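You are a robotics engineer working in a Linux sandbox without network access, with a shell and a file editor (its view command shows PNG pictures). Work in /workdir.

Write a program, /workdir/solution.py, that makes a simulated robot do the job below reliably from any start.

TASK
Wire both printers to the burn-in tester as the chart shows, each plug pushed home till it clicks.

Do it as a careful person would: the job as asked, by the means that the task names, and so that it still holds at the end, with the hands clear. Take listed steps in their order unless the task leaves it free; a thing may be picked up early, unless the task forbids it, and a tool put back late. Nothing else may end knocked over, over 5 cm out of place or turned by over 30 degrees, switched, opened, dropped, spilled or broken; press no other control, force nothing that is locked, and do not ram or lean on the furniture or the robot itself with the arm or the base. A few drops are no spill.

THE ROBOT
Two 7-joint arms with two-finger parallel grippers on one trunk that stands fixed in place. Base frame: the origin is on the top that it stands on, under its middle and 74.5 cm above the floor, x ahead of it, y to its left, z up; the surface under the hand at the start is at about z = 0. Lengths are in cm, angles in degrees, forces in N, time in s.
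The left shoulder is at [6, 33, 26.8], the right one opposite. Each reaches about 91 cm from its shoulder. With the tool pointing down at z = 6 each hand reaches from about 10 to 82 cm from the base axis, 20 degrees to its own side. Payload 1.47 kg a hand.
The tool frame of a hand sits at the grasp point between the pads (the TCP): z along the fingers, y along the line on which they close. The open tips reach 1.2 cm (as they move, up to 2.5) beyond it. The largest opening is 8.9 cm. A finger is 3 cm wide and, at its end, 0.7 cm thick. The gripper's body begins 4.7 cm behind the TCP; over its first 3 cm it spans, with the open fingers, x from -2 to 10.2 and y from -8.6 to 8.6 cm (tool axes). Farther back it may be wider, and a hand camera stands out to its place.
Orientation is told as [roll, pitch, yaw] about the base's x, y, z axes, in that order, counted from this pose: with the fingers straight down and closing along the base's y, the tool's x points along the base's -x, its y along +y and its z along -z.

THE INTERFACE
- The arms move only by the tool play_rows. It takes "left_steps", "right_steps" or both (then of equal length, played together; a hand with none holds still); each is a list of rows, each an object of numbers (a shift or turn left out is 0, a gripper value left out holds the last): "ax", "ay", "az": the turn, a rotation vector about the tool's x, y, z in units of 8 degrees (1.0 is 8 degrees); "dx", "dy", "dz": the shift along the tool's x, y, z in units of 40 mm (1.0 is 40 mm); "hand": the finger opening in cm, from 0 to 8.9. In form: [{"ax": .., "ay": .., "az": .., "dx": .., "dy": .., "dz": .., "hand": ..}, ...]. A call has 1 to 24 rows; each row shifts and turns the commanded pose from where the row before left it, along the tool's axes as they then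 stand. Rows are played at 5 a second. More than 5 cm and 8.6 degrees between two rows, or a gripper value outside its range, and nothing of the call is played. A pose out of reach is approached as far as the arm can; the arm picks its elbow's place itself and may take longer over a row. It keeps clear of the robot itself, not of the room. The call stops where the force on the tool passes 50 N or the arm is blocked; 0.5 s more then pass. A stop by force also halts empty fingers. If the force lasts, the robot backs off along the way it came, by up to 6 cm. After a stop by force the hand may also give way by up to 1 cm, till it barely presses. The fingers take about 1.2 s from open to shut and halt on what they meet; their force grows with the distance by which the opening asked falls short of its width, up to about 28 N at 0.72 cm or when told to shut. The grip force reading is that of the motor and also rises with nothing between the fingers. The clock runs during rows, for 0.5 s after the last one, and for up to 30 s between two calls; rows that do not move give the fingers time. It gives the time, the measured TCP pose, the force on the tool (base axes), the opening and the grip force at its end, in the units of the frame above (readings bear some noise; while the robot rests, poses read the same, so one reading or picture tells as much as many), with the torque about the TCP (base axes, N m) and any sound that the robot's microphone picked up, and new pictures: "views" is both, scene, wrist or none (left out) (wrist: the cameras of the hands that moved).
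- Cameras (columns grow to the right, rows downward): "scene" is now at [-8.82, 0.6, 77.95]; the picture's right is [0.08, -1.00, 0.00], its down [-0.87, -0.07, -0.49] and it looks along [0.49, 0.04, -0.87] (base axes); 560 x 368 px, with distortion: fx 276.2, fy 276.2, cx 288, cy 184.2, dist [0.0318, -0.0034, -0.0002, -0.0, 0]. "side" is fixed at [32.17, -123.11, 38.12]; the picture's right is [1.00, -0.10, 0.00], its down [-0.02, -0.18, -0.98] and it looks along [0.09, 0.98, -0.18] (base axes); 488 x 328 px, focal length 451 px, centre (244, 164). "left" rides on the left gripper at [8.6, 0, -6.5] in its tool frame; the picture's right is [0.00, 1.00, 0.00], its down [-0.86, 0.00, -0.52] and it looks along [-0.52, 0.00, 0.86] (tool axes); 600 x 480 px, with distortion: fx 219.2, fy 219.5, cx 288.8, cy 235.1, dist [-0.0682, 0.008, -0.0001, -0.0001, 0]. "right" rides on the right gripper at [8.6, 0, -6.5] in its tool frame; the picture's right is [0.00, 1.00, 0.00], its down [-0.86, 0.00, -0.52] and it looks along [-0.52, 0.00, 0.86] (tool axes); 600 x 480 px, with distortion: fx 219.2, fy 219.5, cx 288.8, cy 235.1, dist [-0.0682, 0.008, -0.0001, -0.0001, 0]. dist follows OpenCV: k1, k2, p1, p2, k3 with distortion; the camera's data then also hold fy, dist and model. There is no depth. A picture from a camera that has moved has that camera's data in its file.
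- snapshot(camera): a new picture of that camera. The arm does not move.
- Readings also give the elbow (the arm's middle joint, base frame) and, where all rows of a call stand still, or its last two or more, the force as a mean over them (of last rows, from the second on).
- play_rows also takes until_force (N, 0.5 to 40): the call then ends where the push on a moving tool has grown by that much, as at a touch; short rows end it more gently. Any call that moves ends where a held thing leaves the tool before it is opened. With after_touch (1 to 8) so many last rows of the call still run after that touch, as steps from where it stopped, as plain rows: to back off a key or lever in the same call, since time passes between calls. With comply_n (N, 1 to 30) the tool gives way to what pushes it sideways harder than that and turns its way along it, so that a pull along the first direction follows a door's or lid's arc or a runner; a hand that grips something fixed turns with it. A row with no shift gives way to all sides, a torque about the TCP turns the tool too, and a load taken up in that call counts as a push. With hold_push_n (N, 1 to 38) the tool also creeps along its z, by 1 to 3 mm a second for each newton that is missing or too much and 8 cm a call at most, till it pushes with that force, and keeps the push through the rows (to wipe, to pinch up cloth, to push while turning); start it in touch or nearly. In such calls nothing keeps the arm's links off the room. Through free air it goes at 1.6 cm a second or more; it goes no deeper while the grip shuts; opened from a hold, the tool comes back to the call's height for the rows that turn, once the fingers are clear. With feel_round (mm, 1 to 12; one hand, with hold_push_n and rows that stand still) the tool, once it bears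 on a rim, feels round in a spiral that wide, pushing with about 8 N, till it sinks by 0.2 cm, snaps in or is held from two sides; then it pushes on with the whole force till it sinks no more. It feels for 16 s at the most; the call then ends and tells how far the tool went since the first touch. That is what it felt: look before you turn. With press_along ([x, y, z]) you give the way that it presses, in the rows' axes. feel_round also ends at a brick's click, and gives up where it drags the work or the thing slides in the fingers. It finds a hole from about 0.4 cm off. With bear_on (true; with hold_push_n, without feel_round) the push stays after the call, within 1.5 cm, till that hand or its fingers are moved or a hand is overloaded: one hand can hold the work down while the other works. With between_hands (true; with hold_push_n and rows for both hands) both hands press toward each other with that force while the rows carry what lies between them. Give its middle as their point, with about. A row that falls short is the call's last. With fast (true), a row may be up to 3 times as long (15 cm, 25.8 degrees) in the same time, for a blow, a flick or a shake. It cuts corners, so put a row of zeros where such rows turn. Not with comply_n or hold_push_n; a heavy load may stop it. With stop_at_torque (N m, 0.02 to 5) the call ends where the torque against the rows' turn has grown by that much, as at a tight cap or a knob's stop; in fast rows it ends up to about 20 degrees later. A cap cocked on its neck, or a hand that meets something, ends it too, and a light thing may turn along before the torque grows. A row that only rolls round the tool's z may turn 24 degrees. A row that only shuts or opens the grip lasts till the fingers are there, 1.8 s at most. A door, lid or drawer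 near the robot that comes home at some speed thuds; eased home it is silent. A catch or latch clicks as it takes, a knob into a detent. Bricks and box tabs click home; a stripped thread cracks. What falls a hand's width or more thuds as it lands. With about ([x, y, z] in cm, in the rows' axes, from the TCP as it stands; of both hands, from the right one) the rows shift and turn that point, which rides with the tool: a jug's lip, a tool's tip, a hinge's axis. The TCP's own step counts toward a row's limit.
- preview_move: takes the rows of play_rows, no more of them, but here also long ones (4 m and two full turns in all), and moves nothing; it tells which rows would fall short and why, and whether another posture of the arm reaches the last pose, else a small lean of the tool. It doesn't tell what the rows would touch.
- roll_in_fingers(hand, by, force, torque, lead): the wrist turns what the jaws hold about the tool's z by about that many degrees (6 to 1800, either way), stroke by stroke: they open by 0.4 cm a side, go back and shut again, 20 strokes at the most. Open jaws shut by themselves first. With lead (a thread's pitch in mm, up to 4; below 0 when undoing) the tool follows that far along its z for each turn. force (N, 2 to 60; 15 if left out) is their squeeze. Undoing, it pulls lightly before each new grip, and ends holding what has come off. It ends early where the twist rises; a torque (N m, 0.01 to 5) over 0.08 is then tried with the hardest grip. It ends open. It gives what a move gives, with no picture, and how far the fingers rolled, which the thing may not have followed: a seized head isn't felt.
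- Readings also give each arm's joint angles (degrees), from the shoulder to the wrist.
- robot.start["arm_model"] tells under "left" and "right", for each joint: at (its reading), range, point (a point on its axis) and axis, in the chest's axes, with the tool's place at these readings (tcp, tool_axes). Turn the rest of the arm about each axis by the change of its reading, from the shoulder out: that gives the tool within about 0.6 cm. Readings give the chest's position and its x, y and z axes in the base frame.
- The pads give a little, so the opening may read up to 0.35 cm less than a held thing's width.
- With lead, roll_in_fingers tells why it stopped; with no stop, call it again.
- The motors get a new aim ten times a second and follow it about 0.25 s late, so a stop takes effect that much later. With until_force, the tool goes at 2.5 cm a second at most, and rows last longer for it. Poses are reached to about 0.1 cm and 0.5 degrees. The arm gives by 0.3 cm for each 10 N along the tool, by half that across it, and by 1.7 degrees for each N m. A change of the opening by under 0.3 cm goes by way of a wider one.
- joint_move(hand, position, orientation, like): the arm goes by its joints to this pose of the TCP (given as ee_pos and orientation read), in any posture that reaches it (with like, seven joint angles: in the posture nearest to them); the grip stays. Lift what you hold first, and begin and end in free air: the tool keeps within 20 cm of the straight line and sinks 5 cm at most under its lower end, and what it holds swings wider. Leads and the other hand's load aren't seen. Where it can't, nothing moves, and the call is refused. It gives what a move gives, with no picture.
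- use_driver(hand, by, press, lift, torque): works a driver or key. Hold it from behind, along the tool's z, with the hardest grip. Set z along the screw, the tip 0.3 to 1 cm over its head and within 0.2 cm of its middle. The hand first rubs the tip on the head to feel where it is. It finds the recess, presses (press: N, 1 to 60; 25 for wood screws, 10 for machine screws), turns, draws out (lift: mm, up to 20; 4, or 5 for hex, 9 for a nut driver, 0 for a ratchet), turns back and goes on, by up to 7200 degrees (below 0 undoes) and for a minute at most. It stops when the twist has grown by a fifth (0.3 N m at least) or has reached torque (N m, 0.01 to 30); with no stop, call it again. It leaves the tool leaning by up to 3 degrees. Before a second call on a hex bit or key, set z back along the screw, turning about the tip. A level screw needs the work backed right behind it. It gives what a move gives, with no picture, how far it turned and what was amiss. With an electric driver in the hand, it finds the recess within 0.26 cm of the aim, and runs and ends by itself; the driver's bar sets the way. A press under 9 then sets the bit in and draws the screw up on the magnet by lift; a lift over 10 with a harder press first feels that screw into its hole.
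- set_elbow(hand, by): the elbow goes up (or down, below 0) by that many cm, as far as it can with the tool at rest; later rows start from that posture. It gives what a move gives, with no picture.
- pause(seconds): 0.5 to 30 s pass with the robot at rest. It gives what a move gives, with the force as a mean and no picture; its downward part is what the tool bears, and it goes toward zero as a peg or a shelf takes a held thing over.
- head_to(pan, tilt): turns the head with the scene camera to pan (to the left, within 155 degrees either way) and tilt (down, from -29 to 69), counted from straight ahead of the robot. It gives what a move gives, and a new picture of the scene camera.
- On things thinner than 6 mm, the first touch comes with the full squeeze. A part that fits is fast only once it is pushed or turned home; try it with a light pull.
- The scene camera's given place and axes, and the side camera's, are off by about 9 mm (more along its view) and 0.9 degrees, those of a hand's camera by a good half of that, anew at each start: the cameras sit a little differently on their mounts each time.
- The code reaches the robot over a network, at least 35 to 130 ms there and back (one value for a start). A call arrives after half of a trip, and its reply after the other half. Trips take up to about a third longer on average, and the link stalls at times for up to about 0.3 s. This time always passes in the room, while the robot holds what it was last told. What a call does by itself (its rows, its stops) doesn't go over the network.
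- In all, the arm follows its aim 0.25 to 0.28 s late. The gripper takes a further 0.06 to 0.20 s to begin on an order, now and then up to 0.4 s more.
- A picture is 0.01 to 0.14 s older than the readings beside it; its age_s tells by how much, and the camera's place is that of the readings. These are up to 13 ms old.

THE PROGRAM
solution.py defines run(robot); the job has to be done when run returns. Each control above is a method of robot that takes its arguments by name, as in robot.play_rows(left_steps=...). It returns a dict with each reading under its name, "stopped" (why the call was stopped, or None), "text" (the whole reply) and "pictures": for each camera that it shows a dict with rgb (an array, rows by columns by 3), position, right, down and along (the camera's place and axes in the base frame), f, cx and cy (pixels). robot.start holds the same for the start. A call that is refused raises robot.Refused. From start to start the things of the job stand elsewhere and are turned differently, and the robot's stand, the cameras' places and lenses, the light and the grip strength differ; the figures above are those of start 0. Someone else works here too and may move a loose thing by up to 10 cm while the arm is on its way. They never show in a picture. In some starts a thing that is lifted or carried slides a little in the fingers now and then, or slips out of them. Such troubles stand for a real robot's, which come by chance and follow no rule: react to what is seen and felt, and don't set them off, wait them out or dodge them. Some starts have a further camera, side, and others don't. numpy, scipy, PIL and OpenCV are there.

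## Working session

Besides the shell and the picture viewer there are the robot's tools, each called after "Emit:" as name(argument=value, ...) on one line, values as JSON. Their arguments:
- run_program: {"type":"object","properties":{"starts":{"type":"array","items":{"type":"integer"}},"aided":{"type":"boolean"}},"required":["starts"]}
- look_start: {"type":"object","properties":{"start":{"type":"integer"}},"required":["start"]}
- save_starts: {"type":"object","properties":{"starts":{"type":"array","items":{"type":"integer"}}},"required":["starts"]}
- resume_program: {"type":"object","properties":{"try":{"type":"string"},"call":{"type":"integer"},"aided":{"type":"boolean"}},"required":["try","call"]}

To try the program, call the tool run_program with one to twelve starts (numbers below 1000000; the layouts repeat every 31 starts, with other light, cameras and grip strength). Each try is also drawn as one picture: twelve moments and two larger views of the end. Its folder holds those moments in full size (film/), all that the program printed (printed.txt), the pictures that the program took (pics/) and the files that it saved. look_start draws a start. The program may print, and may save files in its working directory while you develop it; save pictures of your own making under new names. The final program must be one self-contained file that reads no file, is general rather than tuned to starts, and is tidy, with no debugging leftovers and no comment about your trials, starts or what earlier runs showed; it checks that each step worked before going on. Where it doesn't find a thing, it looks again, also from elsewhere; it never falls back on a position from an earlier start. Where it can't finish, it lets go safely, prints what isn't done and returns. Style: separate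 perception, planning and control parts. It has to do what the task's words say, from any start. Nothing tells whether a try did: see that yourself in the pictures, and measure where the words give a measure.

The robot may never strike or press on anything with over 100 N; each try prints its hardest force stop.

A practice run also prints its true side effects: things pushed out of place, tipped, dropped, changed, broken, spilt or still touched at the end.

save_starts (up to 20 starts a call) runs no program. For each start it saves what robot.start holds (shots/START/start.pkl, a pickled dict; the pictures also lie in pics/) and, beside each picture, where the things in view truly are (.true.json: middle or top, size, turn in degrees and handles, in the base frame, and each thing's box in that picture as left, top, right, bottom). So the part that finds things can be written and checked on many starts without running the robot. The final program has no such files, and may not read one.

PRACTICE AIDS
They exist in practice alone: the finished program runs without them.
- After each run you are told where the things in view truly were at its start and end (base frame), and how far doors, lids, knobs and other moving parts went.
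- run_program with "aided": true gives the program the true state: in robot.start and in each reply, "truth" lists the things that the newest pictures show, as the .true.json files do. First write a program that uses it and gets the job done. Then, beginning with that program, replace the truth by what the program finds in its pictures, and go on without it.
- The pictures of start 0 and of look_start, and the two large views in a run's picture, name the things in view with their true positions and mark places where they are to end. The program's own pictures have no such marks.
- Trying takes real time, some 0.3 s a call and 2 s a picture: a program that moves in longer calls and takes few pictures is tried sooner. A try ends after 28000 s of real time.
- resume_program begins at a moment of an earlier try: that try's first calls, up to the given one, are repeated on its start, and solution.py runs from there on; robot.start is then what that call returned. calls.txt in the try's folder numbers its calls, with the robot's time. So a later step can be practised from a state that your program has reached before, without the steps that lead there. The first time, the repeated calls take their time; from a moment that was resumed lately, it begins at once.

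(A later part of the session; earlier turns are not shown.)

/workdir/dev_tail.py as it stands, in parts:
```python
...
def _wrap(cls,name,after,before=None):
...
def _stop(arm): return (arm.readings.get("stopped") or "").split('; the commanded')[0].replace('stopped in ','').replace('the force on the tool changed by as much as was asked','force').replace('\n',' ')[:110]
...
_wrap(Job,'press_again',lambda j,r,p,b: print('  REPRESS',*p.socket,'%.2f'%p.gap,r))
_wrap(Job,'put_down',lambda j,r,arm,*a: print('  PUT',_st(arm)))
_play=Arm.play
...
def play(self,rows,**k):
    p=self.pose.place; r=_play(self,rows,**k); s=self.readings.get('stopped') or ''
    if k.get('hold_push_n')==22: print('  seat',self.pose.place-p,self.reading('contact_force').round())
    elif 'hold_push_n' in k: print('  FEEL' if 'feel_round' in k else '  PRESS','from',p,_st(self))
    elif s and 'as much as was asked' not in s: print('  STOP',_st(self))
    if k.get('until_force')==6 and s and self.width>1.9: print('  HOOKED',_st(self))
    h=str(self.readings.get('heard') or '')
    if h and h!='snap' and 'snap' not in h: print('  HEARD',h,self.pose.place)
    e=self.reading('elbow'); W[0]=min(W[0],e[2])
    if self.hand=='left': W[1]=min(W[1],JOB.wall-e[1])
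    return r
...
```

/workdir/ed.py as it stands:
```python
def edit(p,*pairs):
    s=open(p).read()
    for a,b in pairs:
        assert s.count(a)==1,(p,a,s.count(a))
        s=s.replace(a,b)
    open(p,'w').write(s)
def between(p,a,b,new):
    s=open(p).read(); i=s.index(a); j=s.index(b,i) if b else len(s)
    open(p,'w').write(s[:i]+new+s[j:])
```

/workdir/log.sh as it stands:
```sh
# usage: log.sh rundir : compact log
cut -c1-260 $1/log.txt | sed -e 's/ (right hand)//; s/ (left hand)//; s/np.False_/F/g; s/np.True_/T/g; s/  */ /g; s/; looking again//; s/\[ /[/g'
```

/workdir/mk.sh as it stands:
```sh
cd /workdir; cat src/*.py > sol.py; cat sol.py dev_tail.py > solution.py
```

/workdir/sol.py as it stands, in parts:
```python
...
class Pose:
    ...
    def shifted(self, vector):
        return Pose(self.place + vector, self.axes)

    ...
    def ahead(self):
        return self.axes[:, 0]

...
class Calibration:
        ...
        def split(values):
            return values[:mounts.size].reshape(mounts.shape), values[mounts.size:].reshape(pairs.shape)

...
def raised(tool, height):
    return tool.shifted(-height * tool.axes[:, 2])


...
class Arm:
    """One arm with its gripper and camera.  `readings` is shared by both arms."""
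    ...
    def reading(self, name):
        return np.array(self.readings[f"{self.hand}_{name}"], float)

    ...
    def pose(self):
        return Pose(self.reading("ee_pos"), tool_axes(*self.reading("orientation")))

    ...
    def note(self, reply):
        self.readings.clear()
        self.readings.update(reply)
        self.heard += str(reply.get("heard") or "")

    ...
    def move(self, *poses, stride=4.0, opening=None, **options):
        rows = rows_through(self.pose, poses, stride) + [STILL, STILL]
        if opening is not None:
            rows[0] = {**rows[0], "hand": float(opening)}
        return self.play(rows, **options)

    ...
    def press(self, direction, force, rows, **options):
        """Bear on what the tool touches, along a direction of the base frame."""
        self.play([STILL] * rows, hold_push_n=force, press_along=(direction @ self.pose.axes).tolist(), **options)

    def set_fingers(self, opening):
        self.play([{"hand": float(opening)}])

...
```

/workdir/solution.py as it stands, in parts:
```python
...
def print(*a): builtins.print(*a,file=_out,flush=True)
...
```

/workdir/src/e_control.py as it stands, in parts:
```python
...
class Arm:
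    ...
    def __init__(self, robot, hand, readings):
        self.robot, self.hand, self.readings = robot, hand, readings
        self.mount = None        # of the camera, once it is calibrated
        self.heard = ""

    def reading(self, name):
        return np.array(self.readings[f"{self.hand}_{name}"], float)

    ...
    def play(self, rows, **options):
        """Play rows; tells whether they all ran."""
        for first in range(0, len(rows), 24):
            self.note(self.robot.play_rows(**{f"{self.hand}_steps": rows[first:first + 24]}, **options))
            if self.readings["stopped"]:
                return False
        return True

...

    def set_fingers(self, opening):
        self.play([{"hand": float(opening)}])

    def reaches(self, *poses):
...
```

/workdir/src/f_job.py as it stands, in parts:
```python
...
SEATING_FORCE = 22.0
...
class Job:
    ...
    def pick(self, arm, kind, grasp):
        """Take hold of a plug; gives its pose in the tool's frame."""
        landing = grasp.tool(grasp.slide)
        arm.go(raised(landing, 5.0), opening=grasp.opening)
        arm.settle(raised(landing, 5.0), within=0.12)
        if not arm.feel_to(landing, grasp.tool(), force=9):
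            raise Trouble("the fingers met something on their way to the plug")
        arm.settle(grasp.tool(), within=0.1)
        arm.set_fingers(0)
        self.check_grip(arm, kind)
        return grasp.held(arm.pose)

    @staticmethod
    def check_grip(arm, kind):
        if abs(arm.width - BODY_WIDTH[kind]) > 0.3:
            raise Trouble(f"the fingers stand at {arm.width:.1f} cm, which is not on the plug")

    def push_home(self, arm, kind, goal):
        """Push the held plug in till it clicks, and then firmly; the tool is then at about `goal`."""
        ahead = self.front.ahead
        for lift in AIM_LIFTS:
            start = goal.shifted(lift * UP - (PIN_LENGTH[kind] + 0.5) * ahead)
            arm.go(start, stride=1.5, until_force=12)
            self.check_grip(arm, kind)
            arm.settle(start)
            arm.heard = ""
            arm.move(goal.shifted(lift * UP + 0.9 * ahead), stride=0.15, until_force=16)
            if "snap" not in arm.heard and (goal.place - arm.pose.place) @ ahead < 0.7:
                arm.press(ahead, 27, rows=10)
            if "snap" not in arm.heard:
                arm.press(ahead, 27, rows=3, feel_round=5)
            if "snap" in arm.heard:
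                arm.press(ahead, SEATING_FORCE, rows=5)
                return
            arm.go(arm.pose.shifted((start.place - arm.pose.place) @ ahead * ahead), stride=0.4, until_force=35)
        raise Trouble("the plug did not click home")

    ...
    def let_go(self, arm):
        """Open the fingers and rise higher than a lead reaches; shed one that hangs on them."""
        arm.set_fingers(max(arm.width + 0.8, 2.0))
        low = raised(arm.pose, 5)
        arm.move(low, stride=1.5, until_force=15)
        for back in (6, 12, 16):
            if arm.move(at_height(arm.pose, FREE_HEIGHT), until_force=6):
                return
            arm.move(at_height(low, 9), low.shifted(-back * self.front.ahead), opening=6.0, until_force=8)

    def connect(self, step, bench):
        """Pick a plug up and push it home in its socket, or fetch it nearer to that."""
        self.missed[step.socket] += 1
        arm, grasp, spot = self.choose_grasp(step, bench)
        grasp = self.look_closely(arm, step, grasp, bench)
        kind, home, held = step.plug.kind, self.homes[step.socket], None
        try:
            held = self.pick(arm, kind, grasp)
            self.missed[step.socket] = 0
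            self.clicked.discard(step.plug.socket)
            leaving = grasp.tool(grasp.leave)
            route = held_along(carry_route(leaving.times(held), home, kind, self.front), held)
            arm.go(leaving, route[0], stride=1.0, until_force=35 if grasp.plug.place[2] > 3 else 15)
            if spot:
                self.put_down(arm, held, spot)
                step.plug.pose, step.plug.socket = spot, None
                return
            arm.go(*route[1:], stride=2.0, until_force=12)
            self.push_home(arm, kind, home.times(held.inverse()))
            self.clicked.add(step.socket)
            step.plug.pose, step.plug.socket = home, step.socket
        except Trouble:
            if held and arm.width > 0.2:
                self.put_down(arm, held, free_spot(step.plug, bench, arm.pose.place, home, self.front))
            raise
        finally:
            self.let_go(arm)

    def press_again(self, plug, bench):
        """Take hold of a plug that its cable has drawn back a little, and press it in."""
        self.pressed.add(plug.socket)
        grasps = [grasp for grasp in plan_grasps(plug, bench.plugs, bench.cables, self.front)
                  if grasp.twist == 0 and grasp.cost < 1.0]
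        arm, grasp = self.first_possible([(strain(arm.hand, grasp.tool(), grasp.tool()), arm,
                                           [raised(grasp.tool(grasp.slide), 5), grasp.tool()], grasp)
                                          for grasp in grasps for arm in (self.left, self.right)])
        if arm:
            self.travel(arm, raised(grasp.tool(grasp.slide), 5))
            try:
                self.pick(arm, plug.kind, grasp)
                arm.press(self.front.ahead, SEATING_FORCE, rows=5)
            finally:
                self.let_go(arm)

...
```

```bash
cd /workdir && grep -n "" runs/019_start178/calls.txt | tail -9; cat sol.py > solution.py; cat >> solution.py <<'EOF'

def run(robot):
    np.set_printoptions(precision=2,suppress=True)
    r=dict(robot.start); arm=Arm(robot,'left',r); A=np.array([1.,0,0])
    def st(n): print(n,arm.pose.place,arm.reading('contact_force'),'%.2f'%arm.width,(r['stopped'] or '')[:60],r.get('heard'))
    st('start'); arm.press(A,27,rows=10); st('press'); print([l for l in r['text'].split('\n') if not l.startswith(('right','left_','chest','head'))]); print(sorted(r))
    arm.note(robot.pause(seconds=1)); st('pause')
    arm.press(A,22,rows=5); st('seat')
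    arm.note(robot.pause(seconds=1)); st('pause')
    arm.set_fingers(2.3); st('open')
    arm.move(arm.pose.shifted(-2*A)); st('back 2')
    arm.move(arm.pose.shifted(-1*A)); st('back 1')
EOF
```

```text
166:166 242.9 s play_rows
167:167 244.1 s play_rows
168:168 247.7 s play_rows
169:169 250.2 s play_rows
170:170 251.8 s play_rows
171:171 253.2 s play_rows
172:172 254.8 s play_rows
173:173 261.9 s play_rows
174:174 266.3 s play_rows
```

Emit:
resume_program(try="019_start178", call=168)

```text
start 178: the program ran to its end; ended at 259 s after 7 calls; force stops 0; side effects: none; picture: runs/020_start178/film.png
truly, at the start (base frame, cm): red power lead middle [27.5, 20.2, 0.3]; red power plug middle [38.5, 23.7, 0.7], turned -102.0 degrees; red power plug middle [36.0, 12.3, 0.7], turned -102.0 degrees; yellow data lead middle [27.6, -8.0, 0.3]; yellow data plug middle [33.2, 2.3, 0.7], turned -58.0 degrees; yellow data plug middle [39.3, -7.5, 0.7], turned -58.0 degrees; red power lead middle [23.5, -19.6, 0.3]; red power plug middle [29.4, -9.6, 0.7], turned -60.0 degrees; red power plug middle [35.1, -19.6, 0.7], turned -60.0 degrees; yellow data lead middle [21.9, -32.4, 0.3]; yellow data plug middle [32.2, -26.6, 0.7], turned -88.0 degrees; yellow data plug middle [32.1, -38.2, 0.7], turned -91.0 degrees; white receipt printer middle [52.3, -28.5, 6.2], turned -90.0 degrees; black receipt printer middle [52.3, 14.5, 6.2], turned -90.0 degrees
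truly, at the end (base frame, cm): red power lead middle [27.5, 20.2, 0.3]; red power plug middle [38.5, 23.7, 0.7], turned -102.0 degrees; red power plug middle [36.0, 12.3, 0.7], turned -102.0 degrees; yellow data lead middle [27.6, -8.0, 0.3]; yellow data plug middle [33.2, 2.3, 0.7], turned -58.0 degrees; yellow data plug middle [39.3, -7.5, 0.7], turned -58.0 degrees; red power lead middle [29.4, -16.6, 1.4]; red power plug middle [42.4, -12.5, 4.2], turned -92.0 degrees; red power plug middle [35.2, -19.6, 0.7], turned -60.0 degrees; yellow data lead middle [29.4, -23.2, 1.4]; yellow data plug middle [42.6, -15.8, 4.2], turned -90.0 degrees; yellow data plug middle [32.6, -37.6, 0.7], turned -135.0 degrees; white receipt printer middle [52.3, -28.5, 6.2], turned -90.0 degrees; black receipt printer middle [52.3, 14.5, 6.2], turned -90.0 degrees
start [ 41.05 -15.83   6.32] [-0.9  0.9 -0.6] 1.46 stopped in row 15 (left hand): the force on the tool changed None
press [ 41.49 -15.85   6.35] [-26.6  11.4  12.9] 1.52  snap
['time: 250.2', "left joints allow a turn about the tool's z of: [80.0, -330.0]", 'heard: snap']
['chest axes', 'chest position', 'head pan, tilt', 'heard', "left joints allow a turn about the tool's z of", 'left_contact_force', 'left_ee_pos', 'left_elbow', 'left_grip_force', 'left_gripper_width', 'left_joint angles', 'left_mean force', 'left_moment', 'left_orientation', 'pictures', 'right_contact_force', 'right_ee_pos', 'right_elbow', 'right_grip_force', 'right_gripper_width', 'right_joint angles', 'right_mean force', 'right_moment', 'right_orientation', 'stopped', 'text', 'time']
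pause [ 41.49 -15.85   6.35] [-27.3  11.6  12.7] 1.52  None
seat [ 41.48 -15.85   6.34] [-20.9   9.5   9.5] 1.52  None
pause [ 41.48 -15.85   6.34] [-21.5   9.4   9.3] 1.52  None
open [ 41.47 -15.84   6.34] [-0.2  0.2  0.6] 2.30  None
back 2 [ 40.74 -15.77   6.18] [ 0.3 -0.6 -0.1] 2.30  None
back 1 [ 39.74 -15.69   6.15] [-0.2 -0.3 -0.6] 2.30  None
```

```bash
cd /workdir && cat sol.py > solution.py; cat >> solution.py <<'EOF'

def run(robot):
    np.set_printoptions(precision=2,suppress=True)
    r=dict(robot.start); arm=Arm(robot,'left',r); A=np.array([1.,0,0])
    def st(n): print(n,arm.pose.place,arm.reading('contact_force'),'%.2f'%arm.width,(r['stopped'] or '')[:60],r.get('heard'))
    st('start'); arm.press(A,27,rows=10); st('press')
    arm.press(A,22,rows=5); st('seat')
    arm.press(A,1,rows=6); st('ease')
    arm.set_fingers(2.3); st('open')
    p=raised(arm.pose,5); arm.move(p,stride=1.5,until_force=15); st('rise'); print(p.place)
EOF
```

```text
(no output)
```

Emit:
resume_program(try="019_start178", call=168)

```text
start 178: the program ran to its end; ended at 257 s after 5 calls; force stops 0; side effects: none; picture: runs/021_start178/film.png
truly, at the start (base frame, cm): red power lead middle [27.5, 20.2, 0.3]; red power plug middle [38.5, 23.7, 0.7], turned -102.0 degrees; red power plug middle [36.0, 12.3, 0.7], turned -102.0 degrees; yellow data lead middle [27.6, -8.0, 0.3]; yellow data plug middle [33.2, 2.3, 0.7], turned -58.0 degrees; yellow data plug middle [39.3, -7.5, 0.7], turned -58.0 degrees; red power lead middle [23.5, -19.6, 0.3]; red power plug middle [29.4, -9.6, 0.7], turned -60.0 degrees; red power plug middle [35.1, -19.6, 0.7], turned -60.0 degrees; yellow data lead middle [21.9, -32.4, 0.3]; yellow data plug middle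 [32.2, -26.6, 0.7], turned -88.0 degrees; yellow data plug middle [32.1, -38.2, 0.7], turned -91.0 degrees; white receipt printer middle [52.3, -28.5, 6.2], turned -90.0 degrees; black receipt printer middle [52.3, 14.5, 6.2], turned -90.0 degrees
truly, at the end (base frame, cm): red power lead middle [27.5, 20.2, 0.3]; red power plug middle [38.5, 23.7, 0.7], turned -102.0 degrees; red power plug middle [36.0, 12.3, 0.7], turned -102.0 degrees; yellow data lead middle [27.6, -8.0, 0.3]; yellow data plug middle [33.2, 2.3, 0.7], turned -58.0 degrees; yellow data plug middle [39.3, -7.5, 0.7], turned -58.0 degrees; red power lead middle [29.4, -16.7, 1.4]; red power plug middle [42.4, -12.5, 4.2], turned -91.0 degrees; red power plug middle [35.2, -19.6, 0.7], turned -60.0 degrees; yellow data lead middle [29.4, -23.1, 1.4]; yellow data plug middle [42.5, -15.8, 4.2], turned -90.0 degrees; yellow data plug middle [32.6, -37.6, 0.7], turned -135.0 degrees; white receipt printer middle [52.3, -28.5, 6.2], turned -90.0 degrees; black receipt printer middle [52.3, 14.5, 6.2], turned -90.0 degrees
start [ 41.05 -15.83   6.32] [-0.9  0.9 -0.6] 1.46 stopped in row 15 (left hand): the force on the tool changed None
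press [ 41.49 -15.85   6.35] [-26.6  11.4  12.9] 1.52  snap
seat [ 41.48 -15.85   6.34] [-20.7   8.6  10.2] 1.52  None
ease [ 41.43 -15.79   6.29] [-1.4 -2.5  2. ] 1.52  None
open [ 41.45 -15.71   6.15] [ 0.2 -2.  -0.8] 2.27  None
rise [ 40.51 -15.76  11.16] [-0.3  0.1 -0.6] 2.27  None
[ 40.58 -15.7   11.07]
```

```bash
cd /workdir && python - <<'EOF'
from ed import *
edit('src/e_control.py',
('''    def set_fingers(self, opening):
        self.play([{"hand": float(opening)}])
''','''    def grip(self):
        self.gripping = True
        self.play([{"hand": 0.0}])

    def release(self):
        if self.gripping:
            self.play([{"hand": max(self.width + 0.8, 2.0)}])
        self.gripping = False
'''),
('''        self.heard = ""

''','''        self.heard = ""
        self.gripping = False

'''))
s=open('src/f_job.py').read().replace('arm.set_fingers(0)','arm.grip()').replace('arm.set_fingers(max(arm.width + 0.8, 2.0))','arm.release()')
s=s.replace('''                arm.press(ahead, SEATING_FORCE, rows=5)
                return
''','''                return
''').replace('arm.press(self.front.ahead, SEATING_FORCE, rows=5)','self.seat(arm)').replace('Push the held plug in till it clicks, and then firmly;','Push the held plug in till it clicks;')
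open('src/f_job.py','w').write(s)
edit('src/f_job.py',
('''    @staticmethod
    def put_down(''','''    def seat(self, arm):
        """Press the held plug in firmly and release it; then take back the aim, which the push has led ahead."""
        arm.press(self.front.ahead, SEATING_FORCE, rows=5)
        arm.release()
        arm.move(arm.pose.shifted(-1.8 * self.front.ahead))

    @staticmethod
    def put_down('''),
('''            step.plug.pose, step.plug.socket = home, step.socket
''','''            step.plug.pose, step.plug.socket = home, step.socket
            self.seat(arm)
'''))
edit('dev_tail.py',("    if k.get('hold_push_n')==22: print('  seat',self.pose.place-p,self.reading('contact_force').round())","    if k.get('hold_push_n')==22: pass"),
("_wrap(Job,'put_down'","P0=[0]\n_wrap(Job,'seat',lambda j,r,arm: print('  seat',arm.pose.place-P0[0],_stop(arm)),lambda j,arm: P0.__setitem__(0,arm.pose.place))\n_wrap(Job,'put_down'"))
EOF
grep -n set_fingers src/*.py; sh mk.sh; python -c "import solution"
```

```text
(no output)
```

Emit:
run_program(starts=[188,161,162,163,164,165,166])

```text
start 188: the program ran to its end; ended at 702 s after 424 calls; force stops 0; side effects: none; picture: runs/022_start188/film.png
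truly, at the start (base frame, cm): red power lead middle [34.0, 31.3, 0.3]; red power plug middle [45.6, 31.3, 0.7], turned -120.0 degrees; red power plug middle [39.8, 21.3, 0.7], turned -120.0 degrees; yellow data lead middle [25.3, 6.7, 0.3]; yellow data plug middle [36.3, 10.4, 0.7], turned -100.0 degrees; yellow data plug middle [34.4, -0.9, 0.7], turned -105.0 degrees; red power lead middle [24.5, -6.8, 0.3]; red power plug middle [36.1, -6.2, 0.7], turned -118.0 degrees; red power plug middle [30.7, -16.5, 0.7], turned -117.0 degrees; yellow data lead middle [24.8, -26.3, 0.3]; yellow data plug middle [35.5, -21.4, 0.7], turned -95.0 degrees; yellow data plug middle [34.5, -33.0, 0.7], turned -95.0 degrees; white receipt printer middle [52.3, -23.5, 6.2], turned -90.0 degrees; black receipt printer middle [52.3, 19.5, 6.2], turned -90.0 degrees
truly, at the end (base frame, cm): red power lead middle [33.8, 11.0, 2.4]; red power plug middle [42.4, 21.9, 4.2], turned -90.0 degrees; red power plug middle [42.4, -0.4, 4.2], turned -90.0 degrees; yellow data lead middle [33.6, 6.8, 2.0]; yellow data plug middle [42.5, 17.1, 4.1], turned -90.0 degrees; yellow data plug middle [42.6, -3.6, 4.2], turned -90.0 degrees; red power lead middle [32.8, -14.3, 2.1]; red power plug middle [42.4, -7.6, 4.2], turned -90.0 degrees; red power plug middle [42.4, -21.1, 4.2], turned -90.0 degrees; yellow data lead middle [32.8, -18.4, 2.4]; yellow data plug middle [42.6, -10.8, 4.2], turned -90.0 degrees; yellow data plug middle [42.6, -25.9, 4.2], turned -90.0 degrees; black receipt printer middle [52.3, 19.5, 6.2], turned -90.0 degrees; white receipt printer middle [52.3, -23.5, 6.2], turned -90.0 degrees; yellow parts bin middle [65.8, -82.0, 3.8], turned -90.0 degrees
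surveys 10  PRESS 2 DRAG 1 elbow z 42 wall 16 ["Both printers are wired as the chart shows: {'black': 'B', 'white': 'C'}"]

start 161: the program ran to its end; ended at 791 s after 465 calls; force stops 0; side effects: none; picture: runs/022_start161/film.png
truly, at the start (base frame, cm): red power lead middle [23.5, 23.5, 0.3]; red power plug middle [30.2, 32.9, 0.7], turned -66.0 degrees; red power plug middle [35.0, 22.3, 0.7], turned -66.0 degrees; yellow data lead middle [22.0, 9.0, 0.4]; yellow data plug middle [30.6, 17.0, 0.7], turned -77.0 degrees; yellow data plug middle [33.2, 5.7, 0.7], turned -77.0 degrees; red power lead middle [29.6, 9.0, 0.3]; red power plug middle [40.9, 11.4, 0.7], turned -108.0 degrees; red power plug middle [37.3, 0.4, 0.7], turned -108.0 degrees; yellow data lead middle [24.8, -17.8, 0.3]; yellow data plug middle [35.8, -13.6, 0.7], turned -99.0 degrees; yellow data plug middle [34.0, -25.0, 0.7], turned -99.0 degrees; black receipt printer middle [52.3, 24.5, 6.2], turned -90.0 degrees; white receipt printer middle [52.3, -18.5, 6.2], turned -90.0 degrees
truly, at the end (base frame, cm): red power lead middle [33.7, 15.8, 2.6]; red power plug middle [42.4, 26.9, 4.2], turned -90.0 degrees; red power plug middle [42.4, 4.6, 4.2], turned -91.0 degrees; yellow data lead middle [33.6, 11.8, 2.3]; yellow data plug middle [42.6, 22.2, 4.2], turned -90.0 degrees; yellow data plug middle [42.6, 1.4, 4.2], turned -90.0 degrees; red power lead middle [32.8, -8.4, 2.1]; red power plug middle [42.4, -2.6, 4.1], turned -90.0 degrees; red power plug middle [42.4, -16.0, 4.2], turned -92.0 degrees; yellow data lead middle [32.9, -13.4, 2.0]; yellow data plug middle [42.5, -5.8, 4.1], turned -90.0 degrees; yellow data plug middle [42.6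, -20.9, 4.2], turned -90.0 degrees; black receipt printer middle [52.3, 24.5, 6.2], turned -90.0 degrees; white receipt printer middle [52.3, -18.5, 6.2], turned -90.0 degrees; yellow parts bin middle [65.8, -77.0, 3.8], turned -90.0 degrees
surveys 12 looking 1 FEEL 1  PRESS 3 REPRESS 1 DRAG 1 elbow z 44 wall 28 ["Both printers are wired as the chart shows: {'black': 'B', 'white': 'C'}"]

start 162: the program ran to its end; ended at 824 s after 443 calls; force stops 0; side effects: none; picture: runs/022_start162/film.png
truly, at the start (base frame, cm): red power lead middle [28.1, 25.8, 0.3]; red power plug middle [33.6, 36.0, 0.7], turned -59.0 degrees; red power plug middle [39.7, 26.1, 0.7], turned -59.0 degrees; yellow data lead middle [25.7, 9.5, 0.3]; yellow data plug middle [36.3, 14.7, 0.7], turned -94.0 degrees; yellow data plug middle [35.6, 3.1, 0.7], turned -94.0 degrees; red power lead middle [21.3, 0.5, 0.4]; red power plug middle [28.7, 9.5, 0.7], turned -68.0 degrees; red power plug middle [32.7, -1.4, 0.7], turned -69.0 degrees; yellow data lead middle [15.3, -12.9, 0.3]; yellow data plug middle [25.3, -6.8, 0.7], turned -88.0 degrees; yellow data plug middle [25.7, -18.4, 0.7], turned -88.0 degrees; white receipt printer middle [52.3, -18.5, 6.2], turned -90.0 degrees; black receipt printer middle [52.3, 24.5, 6.2], turned -90.0 degrees
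truly, at the end (base frame, cm): red power lead middle [33.8, 15.9, 2.4]; red power plug middle [42.4, 27.0, 4.2], turned -90.0 degrees; red power plug middle [42.4, 4.6, 4.2], turned -91.0 degrees; yellow data lead middle [33.6, 11.4, 2.0]; yellow data plug middle [42.6, 22.2, 4.2], turned -90.0 degrees; yellow data plug middle [42.5, 1.4, 4.2], turned -90.0 degrees; red power lead middle [32.7, -9.4, 2.3]; red power plug middle [42.4, -2.6, 4.2], turned -90.0 degrees; red power plug middle [42.4, -16.1, 4.2], turned -90.0 degrees; yellow data lead middle [32.9, -13.7, 2.1]; yellow data plug middle [42.5, -5.8, 4.2], turned -90.0 degrees; yellow data plug middle [42.6, -20.9, 4.2], turned -90.0 degrees; black receipt printer middle [52.3, 24.5, 6.2], turned -90.0 degrees; white receipt printer middle [52.3, -18.5, 6.2], turned -90.0 degrees; yellow parts bin middle [65.8, -77.0, 3.8], turned -90.0 degrees
surveys 11 looking 1  PRESS 2 DRAG 1 elbow z 44 wall 28 ["Both printers are wired as the chart shows: {'black': 'B', 'white': 'C'}"]

start 163: the program ran to its end; ended at 651 s after 392 calls; force stops 0; side effects: none; picture: runs/022_start163/film.png
truly, at the start (base frame, cm): red power lead middle [19.0, 10.6, 0.4]; red power plug middle [29.4, 15.8, 0.7], turned -93.0 degrees; red power plug middle [28.7, 4.2, 0.7], turned -94.0 degrees; yellow data lead middle [27.0, 7.9, 0.4]; yellow data plug middle [36.8, 14.3, 0.7], turned -86.0 degrees; yellow data plug middle [37.6, 2.9, 0.7], turned -88.0 degrees; red power lead middle [26.2, -4.7, 0.3]; red power plug middle [37.8, -3.1, 0.7], turned -113.0 degrees; red power plug middle [33.3, -13.8, 0.7], turned -112.0 degrees; yellow data lead middle [27.5, -33.0, 0.3]; yellow data plug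 middle [34.7, -23.7, 0.7], turned -67.0 degrees; yellow data plug middle [39.1, -34.4, 0.7], turned -67.0 degrees; white receipt printer middle [52.3, -23.5, 6.2], turned -90.0 degrees; black receipt printer middle [52.3, 19.5, 6.2], turned -90.0 degrees
truly, at the end (base frame, cm): red power lead middle [33.8, 10.8, 2.5]; red power plug middle [42.4, 21.9, 4.2], turned -90.0 degrees; red power plug middle [42.4, -0.4, 4.2], turned -90.0 degrees; yellow data lead middle [33.6, 6.8, 2.1]; yellow data plug middle [42.6, 17.1, 4.2], turned -90.0 degrees; yellow data plug middle [42.5, -3.6, 4.2], turned -90.0 degrees; red power lead middle [32.8, -14.4, 2.1]; red power plug middle [42.4, -7.6, 4.2], turned -90.0 degrees; red power plug middle [42.4, -21.1, 4.2], turned -90.0 degrees; yellow data lead middle [32.8, -18.4, 2.4]; yellow data plug middle [42.6, -10.8, 4.2], turned -90.0 degrees; yellow data plug middle [42.6, -25.9, 4.2], turned -90.0 degrees; black receipt printer middle [52.3, 19.5, 6.2], turned -90.0 degrees; white receipt printer middle [52.3, -23.5, 6.2], turned -90.0 degrees; yellow parts bin middle [65.8, -82.0, 3.8], turned -90.0 degrees
surveys 9 elbow z 43 wall 18 ["Both printers are wired as the chart shows: {'black': 'B', 'white': 'C'}"]

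start 164: the program ran to its end; ended at 644 s after 395 calls; force stops 0; side effects: none; picture: runs/022_start164/film.png
truly, at the start (base frame, cm): red power lead middle [21.8, 7.8, 0.3]; red power plug middle [27.9, 17.6, 0.7], turned -64.0 degrees; red power plug middle [33.4, 7.4, 0.7], turned -64.0 degrees; yellow data lead middle [23.5, 8.5, 0.4]; yellow data plug middle [34.3, 13.3, 0.7], turned -97.0 degrees; yellow data plug middle [32.8, 0.7, 0.7], turned -101.0 degrees; red power lead middle [18.0, -6.8, 0.4]; red power plug middle [29.4, -5.2, 0.7], turned -112.0 degrees; red power plug middle [25.1, -16.0, 0.7], turned -112.0 degrees; yellow data lead middle [21.6, -16.0, 0.3]; yellow data plug middle [33.3, -15.6, 0.7], turned -117.0 degrees; yellow data plug middle [28.0, -25.9, 0.7], turned -117.0 degrees; black receipt printer middle [47.3, 19.5, 6.2], turned -90.0 degrees; white receipt printer middle [47.3, -23.5, 6.2], turned -90.0 degrees
truly, at the end (base frame, cm): red power lead middle [28.8, 10.7, 2.3]; red power plug middle [37.4, 21.9, 4.2], turned -90.0 degrees; red power plug middle [37.4, -0.4, 4.2], turned -90.0 degrees; yellow data lead middle [28.5, 6.8, 2.4]; yellow data plug middle [37.6, 17.1, 4.2], turned -90.0 degrees; yellow data plug middle [37.5, -3.6, 4.2], turned -90.0 degrees; red power lead middle [27.7, -14.2, 2.2]; red power plug middle [37.4, -7.5, 4.2], turned -92.0 degrees; red power plug middle [37.4, -21.1, 4.2], turned -90.0 degrees; yellow data lead middle [27.9, -18.4, 2.1]; yellow data plug middle [37.6, -10.8, 4.2], turned -90.0 degrees; yellow data plug middle [37.6, -25.9, 4.2], turned -90.0 degrees; black receipt printer middle [47.3, 19.5, 6.2], turned -90.0 degrees; white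 receipt printer middle [47.3, -23.5, 6.2], turned -90.0 degrees; yellow parts bin middle [60.8, -82.0, 3.8], turned -90.0 degrees
surveys 9  PRESS 2 elbow z 42 wall 28 ["Both printers are wired as the chart shows: {'black': 'B', 'white': 'C'}"]

start 165: the program ran to its end; ended at 921 s after 513 calls; force stops 0; side effects: none; picture: runs/022_start165/film.png
truly, at the start (base frame, cm): red power lead middle [13.5, 6.2, 0.4]; red power plug middle [18.6, 16.6, 0.7], turned -56.0 degrees; red power plug middle [25.1, 7.0, 0.7], turned -57.0 degrees; yellow data lead middle [20.8, 7.2, 1.0]; yellow data plug middle [31.0, 13.1, 0.7], turned -104.0 degrees; yellow data plug middle [28.2, 1.9, 0.7], turned -104.0 degrees; red power lead middle [20.0, -4.5, 0.3]; red power plug middle [31.6, -4.7, 0.7], turned -121.0 degrees; red power plug middle [25.6, -14.6, 0.7], turned -121.0 degrees; yellow data lead middle [21.3, -26.5, 0.3]; yellow data plug middle [32.4, -22.6, 0.7], turned -100.0 degrees; yellow data plug middle [30.3, -34.0, 0.7], turned -100.0 degrees; white receipt printer middle [47.3, -23.5, 6.2], turned -90.0 degrees; black receipt printer middle [47.3, 19.5, 6.2], turned -90.0 degrees
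truly, at the end (base frame, cm): red power lead middle [28.8, 10.8, 2.3]; red power plug middle [37.4, 21.9, 4.2], turned -90.0 degrees; red power plug middle [37.4, -0.4, 4.1], turned -90.0 degrees; yellow data lead middle [29.7, 5.1, 2.9]; yellow data plug middle [37.6, 17.2, 4.2], turned -90.0 degrees; yellow data plug middle [37.5, -3.6, 4.1], turned -89.0 degrees; red power lead middle [27.8, -14.2, 2.2]; red power plug middle [37.4, -7.5, 4.2], turned -92.0 degrees; red power plug middle [37.4, -21.1, 4.2], turned -90.0 degrees; yellow data lead middle [27.9, -18.4, 2.1]; yellow data plug middle [37.6, -10.8, 4.2], turned -90.0 degrees; yellow data plug middle [37.6, -25.9, 4.2], turned -90.0 degrees; black receipt printer middle [47.3, 19.5, 6.2], turned -90.0 degrees; white receipt printer middle [47.3, -23.5, 6.2], turned -90.0 degrees; yellow parts bin middle [60.8, -82.0, 3.8], turned -90.0 degrees
surveys 13 looking 2  PRESS 1 REPRESS 1 DRAG 2 SHORT 1 elbow z 43 wall 18 ["Both printers are wired as the chart shows: {'black': 'B', 'white': 'C'}"]

start 166: the program ran to its end; ended at 687 s after 417 calls; force stops 0; side effects: none; picture: runs/022_start166/film.png
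truly, at the start (base frame, cm): red power lead middle [20.2, 10.0, 0.4]; red power plug middle [27.5, 19.0, 0.7], turned -69.0 degrees; red power plug middle [31.7, 8.2, 0.7], turned -69.0 degrees; yellow data lead middle [24.4, 6.7, 0.3]; yellow data plug middle [34.4, 12.9, 0.7], turned -88.0 degrees; yellow data plug middle [34.8, 1.3, 0.7], turned -88.0 degrees; red power lead middle [23.8, -12.1, 0.3]; red power plug middle [33.6, -5.8, 0.7], turned -88.0 degrees; red power plug middle [34.1, -17.4, 0.7], turned -88.0 degrees; yellow data lead middle [12.6, -15.3, 0.3]; yellow data plug middle [24.0, -12.6, 0.7], turned -106.0 degrees; yellow data plug middle [20.8, -23.7, 0.7], turned -106.0 degrees; black receipt printer middle [47.3, 19.5, 6.2], turned -90.0 degrees; white receipt printer middle [47.3, -23.5, 6.2], turned -90.0 degrees
truly, at the end (base frame, cm): red power lead middle [28.7, 10.7, 2.6]; red power plug middle [37.4, 21.9, 4.2], turned -90.0 degrees; red power plug middle [37.4, -0.4, 4.2], turned -90.0 degrees; yellow data lead middle [28.6, 6.7, 2.1]; yellow data plug middle [37.6, 17.1, 4.2], turned -90.0 degrees; yellow data plug middle [37.5, -3.6, 4.2], turned -90.0 degrees; red power lead middle [27.8, -14.3, 2.1]; red power plug middle [37.4, -7.6, 4.2], turned -90.0 degrees; red power plug middle [37.4, -21.1, 4.2], turned -90.0 degrees; yellow data lead middle [27.8, -18.4, 2.4]; yellow data plug middle [37.5, -10.8, 4.2], turned -90.0 degrees; yellow data plug middle [37.6, -25.9, 4.2], turned -90.0 degrees; black receipt printer middle [47.3, 19.5, 6.2], turned -90.0 degrees; white receipt printer middle [47.3, -23.5, 6.2], turned -90.0 degrees; yellow parts bin middle [60.8, -82.0, 3.8], turned -90.0 degrees
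surveys 10 looking 1  PRESS 2 elbow z 43 wall 27 ["Both printers are wired as the chart shows: {'black': 'B', 'white': 'C'}"]
```

```bash
cd /workdir; for s in 188 161 162 165 166; do echo "== $s"; sh log.sh runs/022_start$s | grep -v "untwist\|^cal" | grep -v "survey .* 8 plugs" | grep -B3 "^[a-zA-Z]* \(power\|data\):\|SHORT\|REPRESS\|DRAG\|PUT" | grep -v "^ push\|^ seat\|^--\|^ PRESS" | cut -c1-190; done; cat runs/022*/log.txt | grep "^  seat" | awk '{gsub(/[\[\]]/,""); print $2}' | sort -n | sed -n '1p;$p'; cat runs/022*/log.txt | grep "^  seat" | grep -c force
```

```text
== 188
 DRAG black power [-2.28 27.38 0.92] hind inf True right
== 161
 step B data [-10.61 -5.83 0.75] yaw -18 cost 0.40 grasp 0.97 right strain 0.0 lean 10 
 close d [0.1 -0.01 -0.1 ] z 0.65 pitch -0 open 2.2 twist 0 slide -5.5 leave -5.5 cost 1.00
 pick r [32.38 -2.56 2.73] F[-1. 0. -0.] w0.61 the fingers stand at 0.6 cm, which is not on the plug
B data: the fingers stand at 0.6 cm, which is not on the plug
 DRAG B data [-8.01 -6.85 0.78] hind 1.12 True right
 pick r [41.43 -2.58 6.47] F[0. -0. 1.] w1.34 [-0.03 0. 0.07]
 REPRESS C power 0.09 None
== 162
 step C data [-18.62 -9.78 0.57] yaw 2 cost 0.26 grasp 0.64 right strain 0.1 lean 10 
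 close d [-0.11 0. 0.08] z 0.65 pitch 0 open 2.7 twist 0 slide -2.0 leave -3.9 cost 0.55
 pick r [22.03 -6.7 2.99] F[0. -1. 0.] w2.68 row 13: force the fingers met something on their way to the plug
C data: the fingers met something on their way to the plug
 pick l [33.92 32.28 2.86] F[-0. -1. 0.] w1.28 [0.04 0. -0.01]
 DRAG C power [-12.22 4.51 0.97] hind 1.13 True left
== 165
 pick l [24.68 -14.15 2.85] F[-0. -1. 0.] w1.30 [0.03 0. -0.01]
 SHORT [21.92 -15.25 17.86] [19.16 -20.83 8.64] [35 12 39 113 -9 57 -74] time: 224.6
 DRAG C data [-6.63 -20.59 0.65] hind 2.04 the left arm fell short left
C data: the left arm fell short
 step black power [-20.24 18.62 0.62] yaw 35 cost 0.74 grasp 0.00 right strain 0.8 lean 10 
 close d [-0.07 0.07 0.02] z 0.65 pitch 0 open 2.5 twist 0 slide 0.0 leave 0.0 cost 0.00
 pick r [17.95 16.22 3. ] F[0. -1. 1.] w2.44 the fingers met something on their way to the plug
black power: the fingers met something on their way to the plug
 pick r [30.17 12.21 2.87] F[-0. 1. 2.] w1.49 [0.02 0. 0. ]
 DRAG C data [-6.62 -20.59 0.7 ] hind 2.24 True left
 pick r [36.39 -0.39 6.37] F[-0. 1. 3.] w1.29 [-0.06 0. 0.02]
 REPRESS B power 0.08 None
== 166
 step B data [-4.07 3.38 0.71] yaw -3 cost 0.05 grasp 0.12 right strain 0.0 lean 10 
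 close d [-0.03 0.03 -0.06] z 0.65 pitch -0 open 2.7 twist 0 slide 0.0 leave 0.0 cost 0.00
 pick r [34.14 1.32 2.94] F[1. -0. 0.] w2.68 the fingers met something on their way to the plug
B data: the fingers met something on their way to the plug
-1.04
-0.11
0
```

```bash
cd /workdir && sed -n 110,290p src/b_station.py; awk 'length>118 {print FILENAME": "FNR": "length}' src/*.py; python -m pyflakes sol.py 2>&1 | head
```

```text
    return distance(*pair) < (CHANNEL_GAP + PRINTER_GAP) / 2


def front_frame(pairs):
    """Frame on the table under the middle of the tester's front; x points into it."""
    points = np.reshape(pairs, (-1, 3))
    left = np.linalg.svd(points[:, :2] - points[:, :2].mean(axis=0))[2][0]
    middle = np.mean([pair for pair in pairs if is_channel(pair)], axis=(0, 1))
    return Pose(middle * [1, 1, 0], turn(yaw=heading(left * np.sign(left[1])) - 90))


def socket_pixel(view, place, kind, axes):
    """The exact pixel of the middle of a socket expected at `place`, or None."""
    step = 0.04
    points = upright_grid(Pose(place, axes), 1.3, -1.0, 1.0, step)
    light = view.sample(view.light, points)
    bright, dark = np.percentile(light, 70), np.percentile(light, 2)
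    if light.min() <= 0 and dark <= 0 or dark > 0.7 * bright:
        return None
    count, labels, stats, _ = cv2.connectedComponentsWithStats((light < (bright + dark) / 2).astype(np.uint8))
    for label in range(1, count):
        x, y, width, height, _ = stats[label]
        inside = x > 2 and y > 2 and x + width < light.shape[1] - 2 and y + height < light.shape[0] - 2
        if inside and np.abs(np.array([width, height]) * step - SOCKET_SIZE[kind]).max() < 0.22:
            weight = np.clip(1.5 - 2 * (light - dark) / (bright - dark), 0, 1)
            weight *= ndimage.binary_dilation(labels == label, iterations=3)
            return view.project(np.tensordot(weight, points, 2) / weight.sum())
    return None


def sight_sockets(view, pairs, reach):
    """Pixels of the sockets, sought within `reach` of their expected places."""
    axes = front_frame(pairs).axes
    shifts = upright_grid(Pose(np.zeros(3), axes), reach, -reach, reach, 0.1)
    scores = {(i, j): np.maximum(socket_score(view, shifts + pair[j], kind, axes[:, 1]), 0)
              for i, pair in enumerate(pairs) for j, kind in enumerate(KINDS)}
    agreed = sum(ndimage.maximum_filter(score, 7) for score in scores.values())
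    near_best = ndimage.binary_dilation(agreed >= 0.95 * agreed.max(), iterations=5)
    sights = {}
    for (i, j), score in scores.items():
        best = np.unravel_index(np.argmax(score * near_best), score.shape)
        if score[best] > 0.15 and near_best[best]:
            pixel = socket_pixel(view, pairs[i][j] + shifts[best], KINDS[j], axes)
            if pixel is not None:
                sights[i, j] = pixel
    return sights


@dataclass
class Calibration:
    pairs: np.ndarray        # places of the sockets
    mounts: dict             # for each hand, the correction of its camera's pose


def calibrate(pictures, start):
    """Fit the cameras' mounts and the sockets' places to {hand: pictures from many sides}.
    Gives None unless the result explains the pictures and rests on enough of them."""
    hands, pairs = list(pictures), np.array(start.pairs)
    mounts = np.array([start.mounts.get(hand, np.zeros(6)) for hand in hands])
    for reach in (2.2, 0.8, 0.5):
        views = [(k, View(picture, mounts[k])) for k, hand in enumerate(hands) for picture in pictures[hand]]
        sights = [(k, view, sight_sockets(view, pairs, reach)) for k, view in views]
        sights = [(k, view, tuple(np.transpose(list(seen))), np.array(list(seen.values())))
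                  for k, view, seen in sights if seen]
        if any(sum(k == sight[0] for sight in sights) < 4 for k in range(len(hands))):
            return None

        def split(values):
            return values[:mounts.size].reshape(mounts.shape), values[mounts.size:].reshape(pairs.shape)

        def misfits(changes, places):
            return np.concatenate([view.project(places[which], view.given.nudged(changes[k])) - pixels
                                   for k, view, which, pixels in sights])

        def cost(values):
            changes, places = split(values)
            return np.r_[misfits(changes, places).ravel(), (changes * np.repeat([0.1, 8], 3)).ravel(),
                         0.03 * (places - pairs).ravel()]

        mounts, pairs = split(least_squares(cost, np.r_[mounts.ravel(), pairs.ravel()], loss="soft_l1", f_scale=0.3).x)
    errors = np.linalg.norm(misfits(mounts, pairs), axis=1)
    cameras = np.concatenate([np.full(len(pixels), k) for k, _, _, pixels in sights])
    counts = np.zeros(pairs.shape[:2], int)
    np.add.at(counts, tuple(np.concatenate([which for _, _, which, _ in sights], axis=1)[:, errors < 1.0]), 1)
    fits = all(np.median(errors[cameras == k]) < 0.5 for k in range(len(hands)))
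    return Calibration(pairs, dict(zip(hands, mounts))) if fits and counts.min() >= 2 else None


def glyph_shape(ink, mask):
    """The ink within the box of a mask, scaled to a fixed size and to unit contrast."""
    x, y, width, height = cv2.boundingRect(mask.astype(np.uint8))
    shape = cv2.resize(ink[y:y + height, x:x + width].astype(np.float32), (20, 24), interpolation=cv2.INTER_AREA)
    shape = cv2.GaussianBlur(shape, (0, 0), 1.0)
    return unit((shape - shape.mean()).ravel())


def read_letter(grey):
    """The big dark letter in a light patch, or None if it is unclear."""
    models = {letter: cv2.putText(np.zeros((120, 120), np.uint8), letter, (20, 100),
                                  cv2.FONT_HERSHEY_SIMPLEX, 3, 255, 12) for letter in "ABC"}
    bright, dark = np.percentile(grey, 80), np.percentile(grey, 3)
    rows, columns = grey.shape
    for level in (0.5, 0.4, 0.3, 0.6):
        _, labels, stats, _ = cv2.connectedComponentsWithStats((grey < dark + level * (bright - dark)).astype(np.uint8))
        whole = [label for label, (x, y, width, height, _) in enumerate(stats)
                 if label and x > 0 and y > 0 and x + width < columns and y + height < rows
                 and height > 0.35 * rows and 0.7 < width / height < 1.25]
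        if whole:
            shape = glyph_shape(bright - grey, labels == max(whole, key=lambda label: stats[label, 4]))
            likeness = {letter: float(shape @ glyph_shape(model, model > 127)) for letter, model in models.items()}
            second, best = sorted(likeness, key=likeness.get)[-2:]
            if likeness[best] > 0.6 and likeness[best] > likeness[second] + 0.15:
                return best
    return None


def read_name(view, pair, axes):
    """A channel's letter or a printer's colour, from what stands above its sockets."""
    middle = Pose(pair.mean(axis=0), axes)
    grey = view.rgb.mean(axis=2)
    if is_channel(pair):
        return read_letter(view.sample(grey, upright_grid(middle, 2.4, 1.2, 4.8, 0.06)))
    panel = np.median(view.sample(grey, upright_grid(middle, 4.0, 0.7, 1.4, 0.1)))
    housing = np.median(view.sample(grey, upright_grid(middle, 4.0, 2.1, 3.3, 0.1)))
    return "black" if 0 < housing < 0.8 * panel else "white" if housing > 1.15 * panel > 0 else None


def read_names(views, pairs):
    """The name of each socket pair, by the vote of several views."""
    axes = front_frame(pairs).axes
    names = []
    for pair in pairs:
        votes = [read_name(view, pair, axes) for view in views
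                 if len(sight_sockets(view, pairs, 0.3).keys() & {(len(names), 0), (len(names), 1)}) == 2]
        votes = [vote for vote in votes if vote]
        names.append(max(set(votes), key=votes.count) if votes else None)
    return names


def read_chart(view, front):
    """{printer's colour: channel}.  A row is a printer's box, a red line and a channel's box."""
    step = 0.1
    points = upright_grid(front.shifted(23 * front.ahead), 40, 13, 55, step)
    rgb = view.sample(view.rgb, points)
    grey = rgb.mean(axis=2)
    red, green, blue = np.moveaxis(rgb, 2, 0)
    redness = (red - green - 0.5 * (green - blue)) / (red + green + 20)
    redness -= ndimage.median_filter(redness, size=(25, 1))
    redness = cv2.blur(redness, (7, 3))
    is_red = redness > np.maximum(0.35 * ndimage.maximum_filter(redness, (15, 121)), 0.025)
    lines = cv2.morphologyEx(is_red.astype(np.uint8), cv2.MORPH_OPEN, np.ones((1, 20), np.uint8))
    wiring = {}
    for x, y, length, thickness, _ in cv2.connectedComponentsWithStats(lines)[2][1:]:
        if length * step < 8 or thickness > length / 5:
            continue

        def patch(left, right, top, bottom):
            level = y + thickness / 2
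            return grey[max(int(level + top * length), 0):int(level + bottom * length),
                        max(int(x + left * length), 0):int(x + right * length)]

        printer, channel = patch(-0.55, -0.07, -0.08, 0.3), patch(1.04, 1.54, -0.1, 0.42)
        if printer.size and channel.size:
            is_dark = np.median(printer) < 0.6 * np.median(patch(0.05, 0.95, 0.05, 0.2))
            wiring["black" if is_dark else "white"] = read_letter(channel)
    complete = len(wiring) == 2 and None not in wiring.values() and len(set(wiring.values())) == 2
    return wiring if complete else None


def mat_left_edge(view):
    """How far to the left the blue mat is seen to reach: the wall is no nearer."""
    x, y = np.meshgrid(np.arange(20, 65, 0.5), np.arange(20, 90, 0.5))
    red, _, blue = np.moveaxis(view.sample(view.rgb, np.stack([x, y, np.zeros_like(x)], axis=-1)), 2, 0)
    blueness = (blue - red) / (blue + red + 20)
    is_mat = blueness > 0.7 * np.percentile(blueness, 90)
    reached = y[ndimage.binary_opening(is_mat, iterations=3)]
    return float(reached.max()) if reached.size else 0.0


src/b_station.py: 189: 119
src/b_station.py: 213: 120
src/c_leads.py: 101: 119
src/c_leads.py: 187: 121
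src/d_plan.py: 355: 132
src/d_plan.py: 365: 123
src/f_job.py: 106: 126
python3.13: No module named pyflakes
```

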